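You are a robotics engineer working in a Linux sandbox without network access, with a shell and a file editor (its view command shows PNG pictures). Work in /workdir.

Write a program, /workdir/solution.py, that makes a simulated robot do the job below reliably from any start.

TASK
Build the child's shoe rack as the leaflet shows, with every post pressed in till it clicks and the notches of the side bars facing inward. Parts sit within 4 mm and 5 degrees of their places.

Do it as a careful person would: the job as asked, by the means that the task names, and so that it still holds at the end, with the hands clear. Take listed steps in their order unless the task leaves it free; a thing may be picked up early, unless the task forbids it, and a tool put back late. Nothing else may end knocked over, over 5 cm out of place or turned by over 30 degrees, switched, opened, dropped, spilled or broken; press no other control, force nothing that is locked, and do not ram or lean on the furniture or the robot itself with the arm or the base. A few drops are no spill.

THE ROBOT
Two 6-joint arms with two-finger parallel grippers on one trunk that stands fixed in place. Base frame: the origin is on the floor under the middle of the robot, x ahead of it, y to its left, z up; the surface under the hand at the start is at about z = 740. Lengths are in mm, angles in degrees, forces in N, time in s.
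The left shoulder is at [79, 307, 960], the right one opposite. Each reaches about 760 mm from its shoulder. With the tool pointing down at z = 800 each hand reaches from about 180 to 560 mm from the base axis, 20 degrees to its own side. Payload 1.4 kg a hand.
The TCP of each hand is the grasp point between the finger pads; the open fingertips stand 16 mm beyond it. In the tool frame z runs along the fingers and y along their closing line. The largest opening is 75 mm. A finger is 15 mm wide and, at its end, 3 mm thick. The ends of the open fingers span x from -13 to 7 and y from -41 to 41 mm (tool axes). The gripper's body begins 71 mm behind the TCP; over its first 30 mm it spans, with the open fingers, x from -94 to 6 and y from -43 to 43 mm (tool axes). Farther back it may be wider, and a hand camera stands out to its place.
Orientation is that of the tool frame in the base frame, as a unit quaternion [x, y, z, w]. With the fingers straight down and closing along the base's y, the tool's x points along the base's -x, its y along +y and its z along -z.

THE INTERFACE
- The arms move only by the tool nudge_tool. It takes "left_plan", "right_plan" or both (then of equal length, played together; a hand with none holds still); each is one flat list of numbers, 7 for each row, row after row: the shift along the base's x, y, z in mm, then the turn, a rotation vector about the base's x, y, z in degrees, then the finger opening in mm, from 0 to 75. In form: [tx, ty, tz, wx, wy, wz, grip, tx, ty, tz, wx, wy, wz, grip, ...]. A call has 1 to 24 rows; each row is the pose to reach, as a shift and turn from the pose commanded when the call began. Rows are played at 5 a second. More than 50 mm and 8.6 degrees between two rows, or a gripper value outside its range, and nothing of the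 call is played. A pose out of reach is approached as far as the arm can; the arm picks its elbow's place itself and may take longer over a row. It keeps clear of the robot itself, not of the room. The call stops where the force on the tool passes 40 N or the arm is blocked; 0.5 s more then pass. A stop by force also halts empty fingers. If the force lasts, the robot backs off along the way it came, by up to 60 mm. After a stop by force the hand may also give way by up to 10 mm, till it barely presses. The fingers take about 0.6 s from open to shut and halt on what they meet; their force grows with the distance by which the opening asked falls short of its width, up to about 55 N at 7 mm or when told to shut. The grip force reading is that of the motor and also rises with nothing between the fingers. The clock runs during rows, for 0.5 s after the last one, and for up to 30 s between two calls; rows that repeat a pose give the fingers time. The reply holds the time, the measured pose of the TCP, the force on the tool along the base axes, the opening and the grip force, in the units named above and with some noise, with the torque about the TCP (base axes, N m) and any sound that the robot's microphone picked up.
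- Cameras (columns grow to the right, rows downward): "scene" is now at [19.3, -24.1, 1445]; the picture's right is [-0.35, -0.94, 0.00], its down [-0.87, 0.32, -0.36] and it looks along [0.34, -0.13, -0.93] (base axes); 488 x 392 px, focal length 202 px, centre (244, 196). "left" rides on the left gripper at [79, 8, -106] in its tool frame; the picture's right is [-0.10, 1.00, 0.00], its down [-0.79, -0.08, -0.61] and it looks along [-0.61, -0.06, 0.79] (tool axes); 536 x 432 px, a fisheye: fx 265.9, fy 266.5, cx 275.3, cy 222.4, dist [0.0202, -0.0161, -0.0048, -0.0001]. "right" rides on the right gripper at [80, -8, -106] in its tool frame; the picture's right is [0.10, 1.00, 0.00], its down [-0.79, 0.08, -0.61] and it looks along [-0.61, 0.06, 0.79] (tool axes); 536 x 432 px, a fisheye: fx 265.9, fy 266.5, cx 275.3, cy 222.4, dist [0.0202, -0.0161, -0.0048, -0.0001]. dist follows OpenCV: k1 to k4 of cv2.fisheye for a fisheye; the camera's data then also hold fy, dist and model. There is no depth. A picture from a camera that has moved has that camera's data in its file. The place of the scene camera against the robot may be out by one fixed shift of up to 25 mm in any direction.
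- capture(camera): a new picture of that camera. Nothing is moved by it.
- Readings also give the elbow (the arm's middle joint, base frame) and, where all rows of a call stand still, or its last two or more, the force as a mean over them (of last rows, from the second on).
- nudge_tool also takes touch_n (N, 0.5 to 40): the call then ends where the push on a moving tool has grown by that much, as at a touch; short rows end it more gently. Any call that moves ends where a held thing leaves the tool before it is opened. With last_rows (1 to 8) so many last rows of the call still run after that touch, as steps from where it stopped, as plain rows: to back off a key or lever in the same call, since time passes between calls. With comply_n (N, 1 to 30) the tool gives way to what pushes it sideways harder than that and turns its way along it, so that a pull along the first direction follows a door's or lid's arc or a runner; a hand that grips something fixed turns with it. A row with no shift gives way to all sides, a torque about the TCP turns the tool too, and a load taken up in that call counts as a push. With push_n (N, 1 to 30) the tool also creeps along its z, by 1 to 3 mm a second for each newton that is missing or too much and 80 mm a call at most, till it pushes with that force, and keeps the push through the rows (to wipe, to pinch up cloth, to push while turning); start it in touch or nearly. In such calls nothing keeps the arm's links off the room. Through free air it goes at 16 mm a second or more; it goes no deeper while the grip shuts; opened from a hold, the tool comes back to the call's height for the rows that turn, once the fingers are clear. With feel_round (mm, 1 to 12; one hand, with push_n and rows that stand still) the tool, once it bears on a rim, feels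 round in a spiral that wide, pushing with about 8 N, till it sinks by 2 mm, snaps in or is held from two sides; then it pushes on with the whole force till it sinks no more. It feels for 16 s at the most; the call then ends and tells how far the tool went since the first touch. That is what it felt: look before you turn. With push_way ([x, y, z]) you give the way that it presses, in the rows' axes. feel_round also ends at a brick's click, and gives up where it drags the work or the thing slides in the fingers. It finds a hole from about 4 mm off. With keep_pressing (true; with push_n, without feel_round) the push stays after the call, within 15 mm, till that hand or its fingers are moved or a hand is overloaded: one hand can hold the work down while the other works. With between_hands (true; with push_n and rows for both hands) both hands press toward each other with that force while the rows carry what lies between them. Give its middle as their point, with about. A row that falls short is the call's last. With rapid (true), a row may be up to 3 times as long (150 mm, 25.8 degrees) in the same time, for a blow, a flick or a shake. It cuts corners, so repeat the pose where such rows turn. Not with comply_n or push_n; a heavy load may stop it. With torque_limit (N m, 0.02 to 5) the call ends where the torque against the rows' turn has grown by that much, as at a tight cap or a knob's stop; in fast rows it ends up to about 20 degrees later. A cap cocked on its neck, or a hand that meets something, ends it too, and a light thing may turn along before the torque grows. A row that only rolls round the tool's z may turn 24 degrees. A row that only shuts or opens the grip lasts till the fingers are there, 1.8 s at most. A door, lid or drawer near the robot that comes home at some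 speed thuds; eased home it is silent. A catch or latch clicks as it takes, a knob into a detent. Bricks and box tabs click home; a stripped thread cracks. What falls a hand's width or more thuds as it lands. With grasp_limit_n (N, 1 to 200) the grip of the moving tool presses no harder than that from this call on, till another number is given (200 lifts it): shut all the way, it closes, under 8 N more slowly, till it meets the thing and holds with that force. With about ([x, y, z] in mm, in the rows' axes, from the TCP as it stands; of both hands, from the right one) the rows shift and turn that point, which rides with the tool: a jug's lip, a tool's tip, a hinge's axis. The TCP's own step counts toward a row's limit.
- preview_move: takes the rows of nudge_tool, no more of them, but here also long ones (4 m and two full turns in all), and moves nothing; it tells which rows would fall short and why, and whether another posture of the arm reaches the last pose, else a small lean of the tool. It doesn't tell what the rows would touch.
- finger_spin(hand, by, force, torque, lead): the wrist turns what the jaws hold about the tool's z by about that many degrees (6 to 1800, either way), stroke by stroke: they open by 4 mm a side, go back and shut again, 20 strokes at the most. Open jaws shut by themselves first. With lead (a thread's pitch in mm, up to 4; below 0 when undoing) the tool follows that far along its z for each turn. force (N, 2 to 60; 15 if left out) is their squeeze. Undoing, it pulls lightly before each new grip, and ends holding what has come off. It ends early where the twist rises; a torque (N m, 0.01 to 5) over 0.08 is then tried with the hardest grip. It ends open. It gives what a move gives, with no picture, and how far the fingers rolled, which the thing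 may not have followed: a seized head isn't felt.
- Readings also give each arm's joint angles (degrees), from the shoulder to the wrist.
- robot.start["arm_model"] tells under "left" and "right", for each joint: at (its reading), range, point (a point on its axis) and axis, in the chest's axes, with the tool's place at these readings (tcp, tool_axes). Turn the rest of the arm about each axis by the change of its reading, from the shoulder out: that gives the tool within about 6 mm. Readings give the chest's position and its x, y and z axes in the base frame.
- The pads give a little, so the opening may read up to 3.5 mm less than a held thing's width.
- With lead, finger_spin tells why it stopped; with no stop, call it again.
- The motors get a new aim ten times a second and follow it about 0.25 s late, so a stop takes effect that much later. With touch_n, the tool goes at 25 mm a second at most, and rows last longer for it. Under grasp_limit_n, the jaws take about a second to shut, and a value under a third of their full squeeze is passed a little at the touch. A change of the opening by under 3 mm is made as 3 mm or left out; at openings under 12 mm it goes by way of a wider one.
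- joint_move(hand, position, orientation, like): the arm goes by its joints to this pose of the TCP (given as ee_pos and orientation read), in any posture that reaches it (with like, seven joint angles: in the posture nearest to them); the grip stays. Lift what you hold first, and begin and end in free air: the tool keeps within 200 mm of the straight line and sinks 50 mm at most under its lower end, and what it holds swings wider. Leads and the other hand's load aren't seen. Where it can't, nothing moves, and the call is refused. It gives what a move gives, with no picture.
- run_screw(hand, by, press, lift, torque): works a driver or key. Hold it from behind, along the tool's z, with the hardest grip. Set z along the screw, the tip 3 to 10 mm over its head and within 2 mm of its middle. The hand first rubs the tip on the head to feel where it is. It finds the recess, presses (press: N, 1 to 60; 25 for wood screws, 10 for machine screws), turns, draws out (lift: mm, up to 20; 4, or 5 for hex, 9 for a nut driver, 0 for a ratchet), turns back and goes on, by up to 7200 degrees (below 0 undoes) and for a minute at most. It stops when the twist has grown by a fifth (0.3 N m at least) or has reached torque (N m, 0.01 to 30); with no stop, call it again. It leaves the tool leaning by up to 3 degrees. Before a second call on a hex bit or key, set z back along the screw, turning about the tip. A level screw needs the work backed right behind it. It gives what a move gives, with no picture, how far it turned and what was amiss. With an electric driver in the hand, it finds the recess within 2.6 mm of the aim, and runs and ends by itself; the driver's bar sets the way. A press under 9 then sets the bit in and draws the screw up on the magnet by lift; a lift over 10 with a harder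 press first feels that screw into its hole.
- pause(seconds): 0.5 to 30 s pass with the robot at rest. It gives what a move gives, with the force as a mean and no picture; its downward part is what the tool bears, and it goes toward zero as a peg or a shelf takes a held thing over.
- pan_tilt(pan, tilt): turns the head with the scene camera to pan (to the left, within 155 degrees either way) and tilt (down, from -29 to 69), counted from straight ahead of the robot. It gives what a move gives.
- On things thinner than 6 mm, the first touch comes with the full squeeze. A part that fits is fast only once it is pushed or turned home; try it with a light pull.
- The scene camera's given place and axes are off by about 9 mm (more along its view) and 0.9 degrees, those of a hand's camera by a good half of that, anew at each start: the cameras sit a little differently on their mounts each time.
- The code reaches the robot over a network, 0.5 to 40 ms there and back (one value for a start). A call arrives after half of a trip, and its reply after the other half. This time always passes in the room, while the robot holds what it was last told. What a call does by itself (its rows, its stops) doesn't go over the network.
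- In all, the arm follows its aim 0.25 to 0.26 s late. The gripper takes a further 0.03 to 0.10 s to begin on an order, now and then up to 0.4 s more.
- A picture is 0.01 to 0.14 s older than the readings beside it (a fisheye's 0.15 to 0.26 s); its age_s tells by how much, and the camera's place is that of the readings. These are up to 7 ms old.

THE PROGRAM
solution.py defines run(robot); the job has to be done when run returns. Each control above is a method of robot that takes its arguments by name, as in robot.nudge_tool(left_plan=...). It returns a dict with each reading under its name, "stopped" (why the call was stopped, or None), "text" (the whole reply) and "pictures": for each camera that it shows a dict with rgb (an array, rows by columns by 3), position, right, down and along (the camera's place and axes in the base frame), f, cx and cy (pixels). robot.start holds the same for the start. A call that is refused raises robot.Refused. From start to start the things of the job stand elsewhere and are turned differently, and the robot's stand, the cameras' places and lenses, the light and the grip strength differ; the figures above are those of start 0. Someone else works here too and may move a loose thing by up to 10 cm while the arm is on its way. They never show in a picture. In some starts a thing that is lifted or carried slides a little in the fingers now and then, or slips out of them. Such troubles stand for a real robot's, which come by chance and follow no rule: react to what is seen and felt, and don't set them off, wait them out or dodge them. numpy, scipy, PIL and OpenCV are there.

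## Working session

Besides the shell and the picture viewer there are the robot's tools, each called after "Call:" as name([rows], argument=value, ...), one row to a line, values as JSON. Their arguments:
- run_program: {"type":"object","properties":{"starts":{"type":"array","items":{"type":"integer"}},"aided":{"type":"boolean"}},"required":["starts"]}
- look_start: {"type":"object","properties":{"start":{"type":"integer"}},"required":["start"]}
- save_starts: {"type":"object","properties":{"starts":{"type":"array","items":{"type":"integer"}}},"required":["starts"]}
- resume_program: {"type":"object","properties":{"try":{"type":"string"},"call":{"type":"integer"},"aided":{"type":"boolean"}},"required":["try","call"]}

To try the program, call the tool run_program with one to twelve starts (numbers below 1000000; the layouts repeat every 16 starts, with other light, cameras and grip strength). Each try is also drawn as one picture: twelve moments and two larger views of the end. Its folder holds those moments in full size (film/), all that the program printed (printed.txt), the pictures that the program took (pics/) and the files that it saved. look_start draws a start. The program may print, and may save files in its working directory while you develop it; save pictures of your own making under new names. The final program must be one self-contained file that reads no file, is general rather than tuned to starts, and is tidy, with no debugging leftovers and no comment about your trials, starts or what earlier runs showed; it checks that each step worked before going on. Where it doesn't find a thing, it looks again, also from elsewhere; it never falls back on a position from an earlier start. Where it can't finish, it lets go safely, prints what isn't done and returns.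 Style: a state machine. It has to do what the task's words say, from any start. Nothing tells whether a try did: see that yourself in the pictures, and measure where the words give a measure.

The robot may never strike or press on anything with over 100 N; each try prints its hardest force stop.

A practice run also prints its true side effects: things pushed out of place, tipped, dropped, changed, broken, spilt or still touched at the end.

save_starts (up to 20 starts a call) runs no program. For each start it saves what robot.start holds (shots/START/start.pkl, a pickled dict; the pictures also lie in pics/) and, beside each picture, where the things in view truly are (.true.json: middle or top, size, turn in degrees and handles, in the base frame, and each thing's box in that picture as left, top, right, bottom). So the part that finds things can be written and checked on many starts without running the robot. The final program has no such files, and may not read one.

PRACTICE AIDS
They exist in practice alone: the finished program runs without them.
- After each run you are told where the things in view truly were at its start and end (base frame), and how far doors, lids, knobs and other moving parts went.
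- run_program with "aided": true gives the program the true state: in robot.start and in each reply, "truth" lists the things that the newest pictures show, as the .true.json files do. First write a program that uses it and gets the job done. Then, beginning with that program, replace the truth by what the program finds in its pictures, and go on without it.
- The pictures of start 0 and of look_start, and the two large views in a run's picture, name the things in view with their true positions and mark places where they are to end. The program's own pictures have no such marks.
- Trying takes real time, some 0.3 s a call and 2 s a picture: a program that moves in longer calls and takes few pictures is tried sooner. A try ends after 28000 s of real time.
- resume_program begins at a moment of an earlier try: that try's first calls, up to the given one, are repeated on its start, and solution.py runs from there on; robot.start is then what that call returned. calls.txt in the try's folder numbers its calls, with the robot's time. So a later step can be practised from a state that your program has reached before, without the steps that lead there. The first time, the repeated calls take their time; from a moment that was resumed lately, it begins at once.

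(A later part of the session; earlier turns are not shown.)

View /workdir/v/a.png

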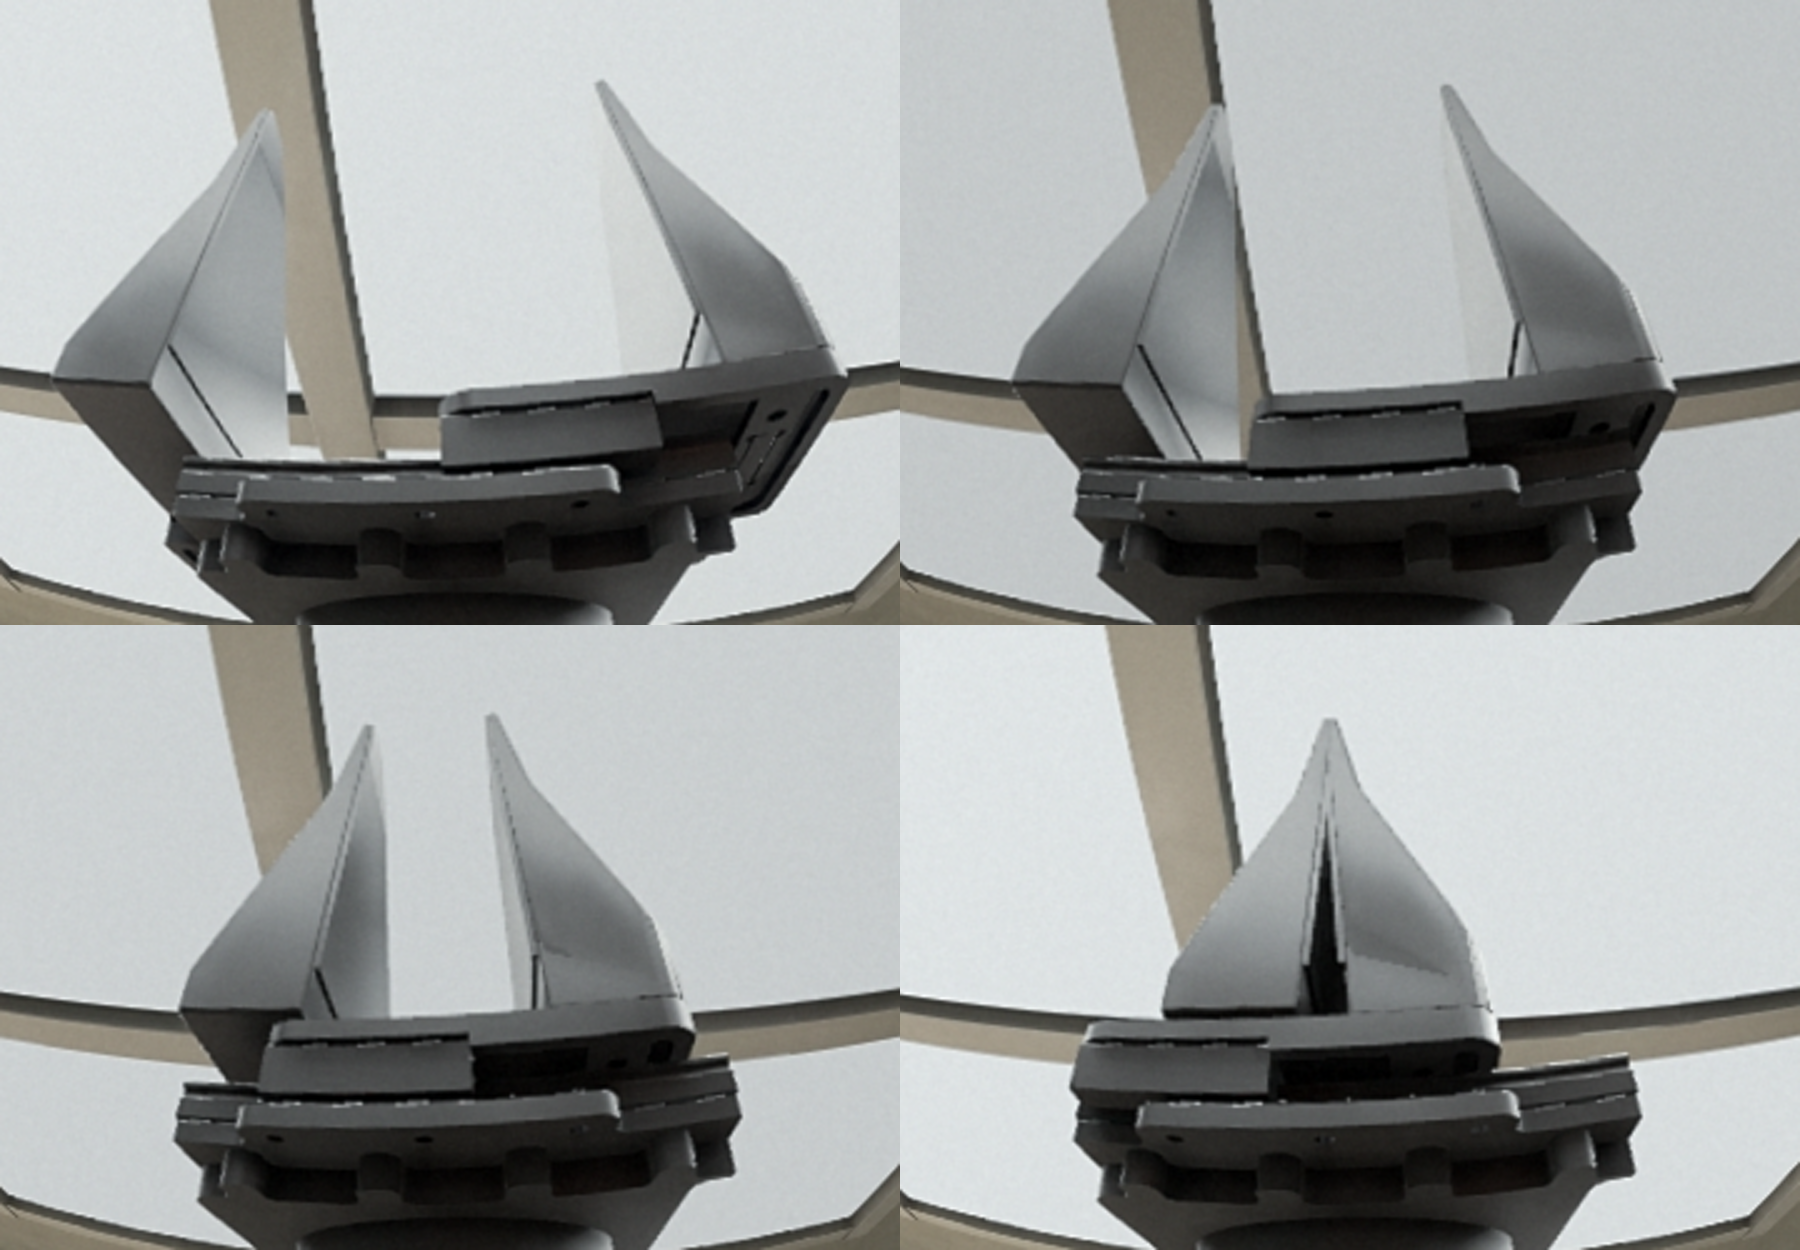

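View /workdir/v/b.png

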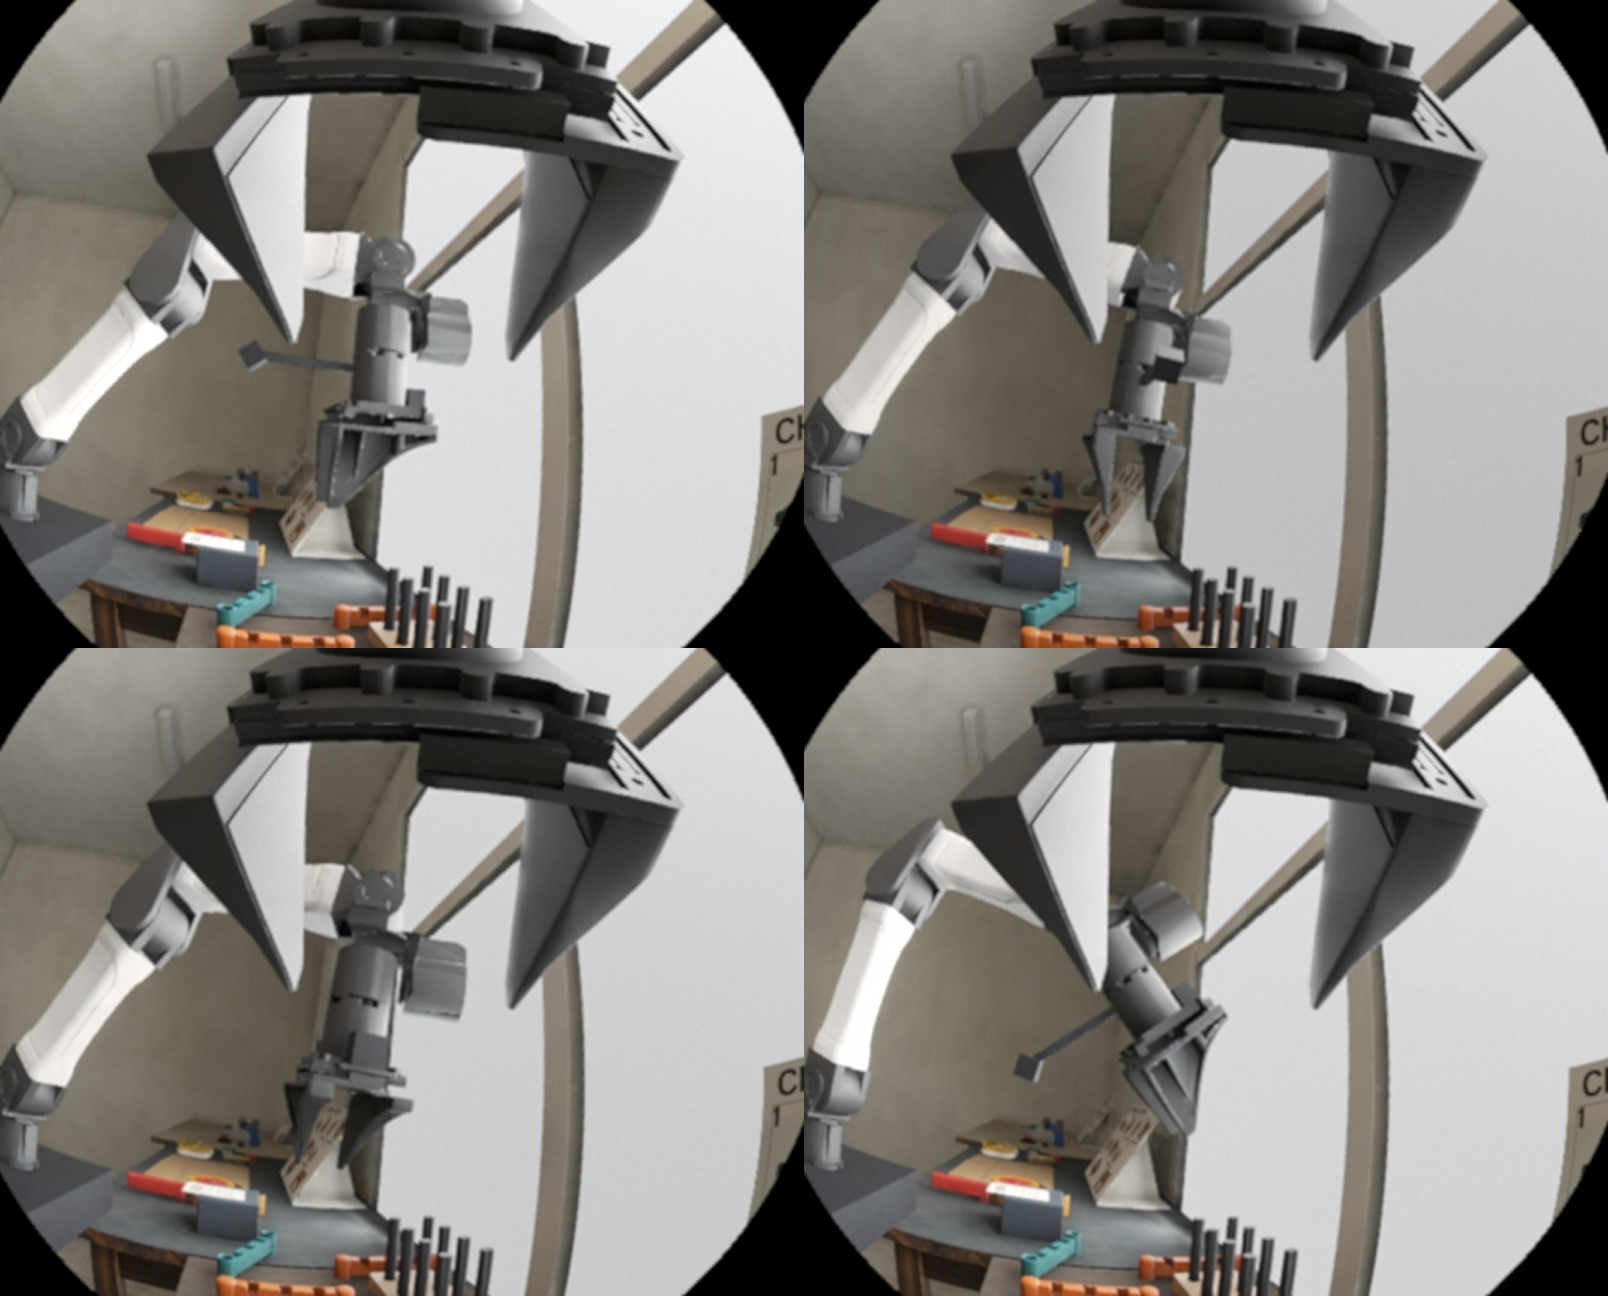

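```bash
cd /workdir/dev; cat > t8.py <<'E'
import pickle,glob,sys
sys.path.insert(0,'..')
from mont import mont
from shp0 import *
from scipy.optimize import least_squares
L=[e for e in pickle.load(open('../runs/007_start4/log.pkl','rb')) if e['kind']=='pic']
def mount(pic,r,h):
    return inv(pose(Ro.from_quat(r[h+'_orientation']).as_matrix(),r[h+'_ee_pos']))@View(pic).given
v=View(L[0]['pic']); X=mount(L[0]['pic'],L[0]['r'],'left'); v.T=X
pts={'Ltip':((206,194),(271,187.2),-1),'Lneck':((186,222),(258,218),-1),'Lknee':((126.8,288.8),(208,288),-1),'Lbase':((121.2,301.2),(204.8,306),-1),
'Rtip':((340.4,182),(273,187.2),1),'Rneck':((359.2,214),(284,215.2),1),'Rknee':((413.2,254.8),(327.2,272.8),1),'Rbase':((434,289.2),(336.8,300),1),'Lin':((167,288),(261.5,286),-1),'Rin':((381,276),(277.5,285.5),1)}
for n,(a,b,s) in pts.items():
    f=lambda p:np.r_[v.project(p+[0,s*37.5,0])-a,v.project(p)-b]; r=least_squares(f,np.zeros(3)); print(n,r.x,r.fun)
G={h:[] for h in('left','right')}
for s in range(16):
    st=pickle.load(open(f'../shots/{s}/start.pkl','rb'))
    for h in G:
        X=mount(st['pictures'][h],st,h); p=st['pictures'][h]; G[h].append(np.r_[X[:3,3],np.degrees(logm(X[:3,:3])),p['f'],p['cx'],p['cy'],p['dist']])
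for h in G: print(np.mean(G[h],0),np.std(G[h],0))
ims=[]
for s in range(12):
    st=pickle.load(open(f'../shots/{s}/start.pkl','rb')); ims.append(st['pictures']['right']['rgb'][160:400,80:480,::-1])
mont(ims,'../v/a.png',4,1.2)
E
python3 t8.py
```

```text
Ltip [ 5.77 -0.29 22.04] [-0.04 -0.34  0.03  0.33]
Lneck [ 3.48 -6.71 -1.42] [ 0.07  0.91 -0.07 -0.86]
Lknee [  3.49 -23.9  -44.2 ] [ 0.02 -0.56  0.01  0.5 ]
Lbase [  3.19 -23.95 -51.58] [-0.08  1.28 -0.   -1.14]
Rtip [ 6.29  0.85 21.49] [ 0.01  0.14 -0.01 -0.14]
Rneck [ 1.78  6.01 -1.  ] [-0.17 -2.24  0.17  2.2 ]
Rknee [  1.19  21.85 -35.7 ] [ 0.57  4.42 -0.37 -4.19]
Rbase [  3.78  22.84 -53.39] [-0.26 -1.42  0.13  1.32]
Lin [  4.76  -3.19 -44.88] [-0.    0.22 -0.01 -0.2 ]
Rin [  6.25   2.73 -46.34] [ 0.    0.03 -0.   -0.03]
[  78.85    7.82 -105.57  -28.44  -31.35   91.78  265.9   275.3   222.4     0.02   -0.02   -0.     -0.  ] [1.6  0.99 1.23 0.04 0.05 0.07 0.   0.   0.   0.   0.   0.   0.  ]
[  79.26   -7.82 -106.42  -30.6   -27.74   81.11  265.9   275.3   222.4     0.02   -0.02   -0.     -0.  ] [0.75 0.32 0.85 0.08 0.07 0.06 0.   0.   0.   0.   0.   0.   0.  ]
```

View /workdir/v/a.png

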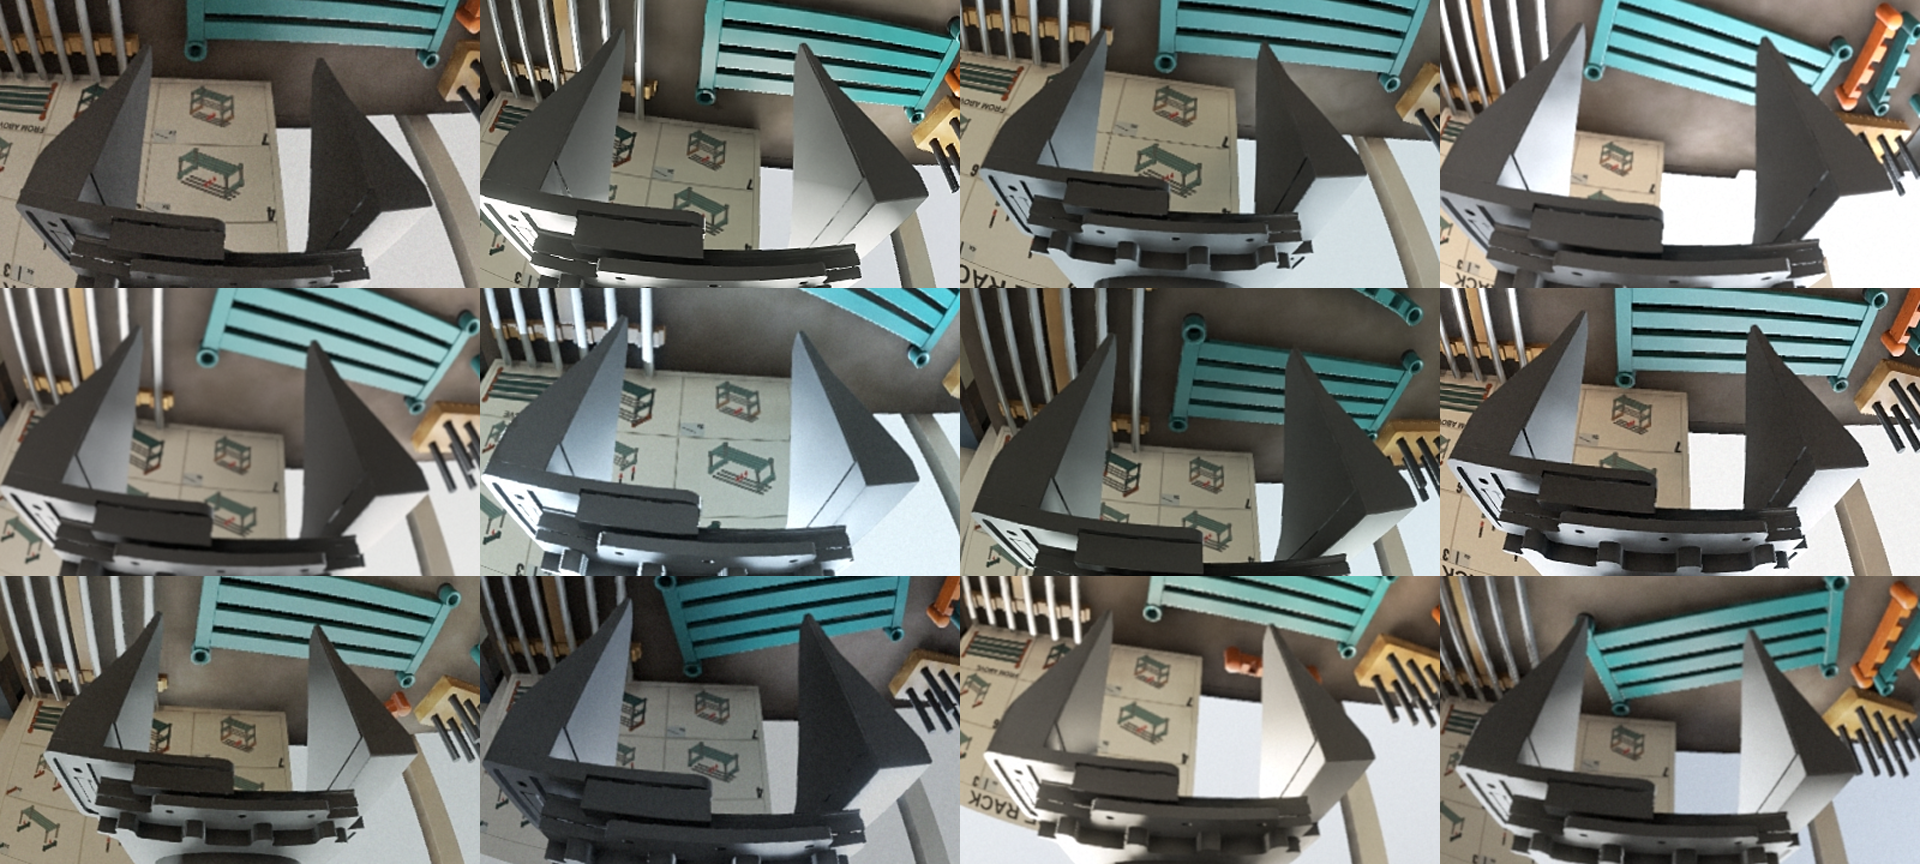

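```bash
cd /workdir; ls -la . dev runs; cat dev/kin.py dev/base0.py dev/vis0.py
```

```text
.:
total 40
drwxr-xr-x  8 agent agent 4096 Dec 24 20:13 .
drwxr-xr-x 22 root  root  4096 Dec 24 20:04 ..
drwxr-xr-x  3 agent agent 4096 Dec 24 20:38 dev
-rw-r--r--  1 agent agent  589 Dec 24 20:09 mont.py
drwxr-xr-x  2 agent agent 4096 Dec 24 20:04 pics
drwxr-xr-x  8 agent agent 4096 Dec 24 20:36 runs
drwxr-xr-x 18 agent agent 4096 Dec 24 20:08 shots
-rw-r--r--  1 agent agent  567 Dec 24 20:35 solution.py
drwxr-xr-x  3 agent agent 4096 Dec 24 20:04 start0
drwxr-xr-x  2 agent agent 4096 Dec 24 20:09 v

dev:
total 80
drwxr-xr-x 3 agent agent 4096 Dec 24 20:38 .
drwxr-xr-x 8 agent agent 4096 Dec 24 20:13 ..
-rw-r--r-- 1 agent agent 3962 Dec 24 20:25 Ts.pkl
drwxr-xr-x 2 agent agent 4096 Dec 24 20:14 __pycache__
-rw-r--r-- 1 agent agent 2263 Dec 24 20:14 base0.py
-rw-r--r-- 1 agent agent  489 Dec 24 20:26 cal4_left.pkl
-rw-r--r-- 1 agent agent  489 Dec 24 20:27 cal4_right.pkl
-rw-r--r-- 1 agent agent 1946 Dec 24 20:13 kin.py
-rw-r--r-- 1 agent agent 4056 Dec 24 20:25 shp0.py
-rw-r--r-- 1 agent agent  767 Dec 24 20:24 t1.py
-rw-r--r-- 1 agent agent  774 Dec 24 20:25 t2.py
-rw-r--r-- 1 agent agent 1870 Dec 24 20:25 t3.py
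-rw-r--r-- 1 agent agent 2354 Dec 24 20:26 t4.py
-rw-r--r-- 1 agent agent 1280 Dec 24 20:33 t5.py
-rw-r--r-- 1 agent agent 2022 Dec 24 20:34 t6.py
-rw-r--r-- 1 agent agent 1996 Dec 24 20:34 t7.py
-rw-r--r-- 1 agent agent 1418 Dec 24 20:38 t8.py
-rw-r--r-- 1 agent agent 6797 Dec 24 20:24 trk0.py
-rw-r--r-- 1 agent agent 1626 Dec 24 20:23 vis0.py

runs:
total 32
drwxr-xr-x 8 agent agent 4096 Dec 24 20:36 .
drwxr-xr-x 8 agent agent 4096 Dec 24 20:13 ..
drwxr-xr-x 3 agent agent 4096 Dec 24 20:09 002_start7
drwxr-xr-x 4 agent agent 4096 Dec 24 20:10 003_start4
drwxr-xr-x 4 agent agent 4096 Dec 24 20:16 004_start4
drwxr-xr-x 4 agent agent 4096 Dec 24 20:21 005_start4
drwxr-xr-x 4 agent agent 4096 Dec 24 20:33 006_start4
drwxr-xr-x 4 agent agent 4096 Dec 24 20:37 007_start4
import numpy as np
from scipy.spatial.transform import Rotation as Ro
DOWN=np.diag([-1.,1,-1])
def hat(w): return np.array([[0,-w[2],w[1]],[w[2],0,-w[0]],[-w[1],w[0],0.]])
def expm(w):
    a=np.sqrt(w[0]**2+w[1]**2+w[2]**2)
    if a<1e-12: return np.eye(3)
    K=hat(np.asarray(w)/a); return np.eye(3)+np.sin(a)*K+(1-np.cos(a))*K@K
def logm(R): return Ro.from_matrix(R).as_rotvec()
def rot(ax,d): return expm(np.radians(d)*np.eye(3)['xyz'.index(ax)])
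def pose(R,p):
    T=np.eye(4); T[:3,:3]=R; T[:3,3]=p; return T
def inv(T): return pose(T[:3,:3].T,-T[:3,:3].T@T[:3,3])
J=[0,1,3,4,5,6]
class Kin:
    def __init__(s,start,h):
        m=start['arm_model'][h]
        s.q0=np.radians(np.array(m['at'])[J]); s.lim=np.radians(np.array(m['range'])[J])
        s.pt=np.array(m['point'])[J]+np.array(start['chest position']); s.ax=np.array(m['axis'])[J]
        s.ax/=np.linalg.norm(s.ax,axis=1)[:,None]
        s.T0=pose(Ro.from_matrix(np.array(m['tool_axes']).T).as_matrix(),np.array(m['tcp'])+start['chest position'])
    def fk(s,q,full=False):
        R=np.eye(3); t=np.zeros(3); P=[];A=[]
        for i in range(6):
            P.append(R@s.pt[i]+t); A.append(R@s.ax[i])
            E=expm(s.ax[i]*(q[i]-s.q0[i])); t=t+R@(s.pt[i]-E@s.pt[i]); R=R@E
        T=pose(R,t)@s.T0
        if not full: return T
        P=np.array(P);A=np.array(A)
        return T,np.vstack([np.cross(A,T[:3,3]-P).T,A.T]),P
    def ik(s,T,q=None,m=0.03):
        q=s.q0.copy() if q is None else q.copy()
        W=np.array([1,1,1,200,200,200.])
        for it in range(60):
            F,Jc,_=s.fk(q,True)
            e=np.r_[T[:3,3]-F[:3,3],logm(T[:3,:3]@F[:3,:3].T)]*W
            if np.linalg.norm(e)<0.01: break
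            A=Jc*W[:,None]; d=np.linalg.solve(A.T@A+25*np.eye(6),A.T@e)
            d*=min(1,0.4/np.abs(d).max()); qn=np.clip(q+d,s.lim[:,0]+m,s.lim[:,1]-m)
            if np.abs(qn-q).max()<1e-5: break
            q=qn
        return q,np.linalg.norm(e)
import numpy as np, pickle
from kin import *
np.set_printoptions(precision=2,suppress=True,linewidth=180)
class B:
    def __init__(s,robot):
        s.robot=robot; s.r=robot.start; s.log=[]
        s.k={h:Kin(robot.start,h) for h in('left','right')} if 'arm_model' in robot.start else {h:Kin(pickle.load(open('/workdir/shots/0/start.pkl','rb')),h) for h in('left','right')}
        s.cmd={h:s.meas(h) for h in s.k}; s.g={h:75 for h in s.k}
    def meas(s,h): return s.k[h].fk(s.q(h)) if False else pose(Ro.from_quat(s.r[h+'_orientation']).as_matrix(),s.r[h+'_ee_pos'])
    def q(s,h): return np.radians(np.array(s.r[h+'_joint angles'])[J])
    def play(s,h,Ts,g=None,tag='',**kw):
        if g is not None: s.g[h]=g
        C=s.cmd[h]; rows=[]
        for T in Ts: rows+=list(T[:3,3]-C[:3,3])+list(np.degrees(logm(T[:3,:3]@C[:3,:3].T)))+[s.g[h]]
        s.r=s.robot.nudge_tool(**{h+'_plan':[float(x) for x in rows]},**kw)
        s.cmd[h]=Ts[-1]
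        qc,e=s.k[h].ik(Ts[-1],s.q(h),0)
        s.log.append(dict(kind='move',h=h,cmd=Ts[-1],qc=qc,r={k:v for k,v in s.r.items() if k!='pictures'},tag=tag))
        M=s.meas(h)
        extra=[l for l in s.r['text'].split('\n') if not l.startswith(('left_','right_','chest','head','t:')) and 'joints allow' not in l]
        print(tag,h,'p',M[:3,3],'dp',M[:3,3]-Ts[-1][:3,3],'dq',np.degrees(s.q(h)-qc),'F',s.r[h+'_contact_force'],'g',s.r[h+'_grip_width'],s.r['stopped'] or '',extra or '')
    def go(s,h,T,g=None,v=35,tag='',hold=1,**kw):
        C=s.cmd[h]; d=T[:3,3]-C[:3,3]; w=logm(T[:3,:3]@C[:3,:3].T)
        n=int(max(np.linalg.norm(d)/v,np.degrees(np.linalg.norm(w))/7))+1
        Ts=[pose(expm(w*k/n)@C[:3,:3],C[:3,3]+d*k/n) for k in range(1,n+1)]+[T]*hold
        for i in range(0,len(Ts),24): s.play(h,Ts[i:i+24],g,tag,**kw)
    def cap(s,h,tag=''):
        s.r0=s.robot.pause(seconds=0.5); s.r=s.r0
        c=s.robot.capture(camera=h)
        s.log.append(dict(kind='pic',h=h,pic=c['pictures'][h],r={k:v for k,v in s.r.items() if k!='pictures'},truth=c.get('truth'),tag=tag))
    def save(s): pickle.dump(s.log,open('log.pkl','wb'))
def tool(p,az=0,tilt=0,roll=0): return pose(rot('z',az)@rot('y',-tilt)@rot('z',roll)@DOWN,np.array(p,float))
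def shift(T,d): return pose(T[:3,:3],T[:3,3]+np.array(d,float))
import numpy as np, cv2
from kin import *
class View:
    def __init__(s,pic):
        s.rgb=pic['rgb'].astype(np.float32); s.h,s.w=s.rgb.shape[:2]
        s.f=np.array([pic['f'],pic.get('fy',pic['f'])]); s.c=np.array([pic['cx'],pic['cy']])
        s.k=np.array(pic['dist']) if pic.get('model')=='fisheye' else None
        R=Ro.from_matrix(np.array([pic['right'],pic['down'],pic['along']]).T).as_matrix()
        s.given=pose(R,pic['position']); s.T=s.given.copy()
    def pix(s,P):
        if s.k is None: return P[...,:2]/np.maximum(P[...,2:],1e-6)*s.f+s.c-0.5
        r=np.hypot(P[...,0],P[...,1])+1e-9; t=np.arctan2(r,P[...,2]); t2=np.minimum(t*t,1.6)
        d=t*(1+t2*(s.k[0]+t2*(s.k[1]+t2*(s.k[2]+t2*s.k[3]))))
        return P[...,:2]*(d/r)[...,None]*s.f+s.c-0.5
    def ray(s,uv):
        m=(np.asarray(uv,float)+0.5-s.c)/s.f
        if s.k is None:
            v=np.concatenate([m,np.ones(m.shape[:-1]+(1,))],-1); return v/np.linalg.norm(v,axis=-1,keepdims=True)
        d=np.hypot(m[...,0],m[...,1])+1e-9; t=d.copy()
        for _ in range(5):
            t2=np.minimum(t*t,1.6); t=d/(1+t2*(s.k[0]+t2*(s.k[1]+t2*(s.k[2]+t2*s.k[3]))))
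        return np.concatenate([m*(np.sin(t)/d)[...,None],np.cos(t)[...,None]],-1)
    def project(s,P): return s.pix((np.asarray(P,float)-s.T[:3,3])@s.T[:3,:3])
    def on_plane(s,uv,z):
        d=s.ray(uv)@s.T[:3,:3].T; return s.T[:3,3]+d*((z-s.T[2,3])/d[...,2])[...,None]
    def ortho(s,T,xs,ys):
        X,Y=np.meshgrid(xs,ys); P=np.stack([X,Y,0*X],-1)@T[:3,:3].T+T[:3,3]
        uv=s.project(P).astype(np.float32); return cv2.remap(s.rgb,uv[...,0],uv[...,1],cv2.INTER_CUBIC)
```

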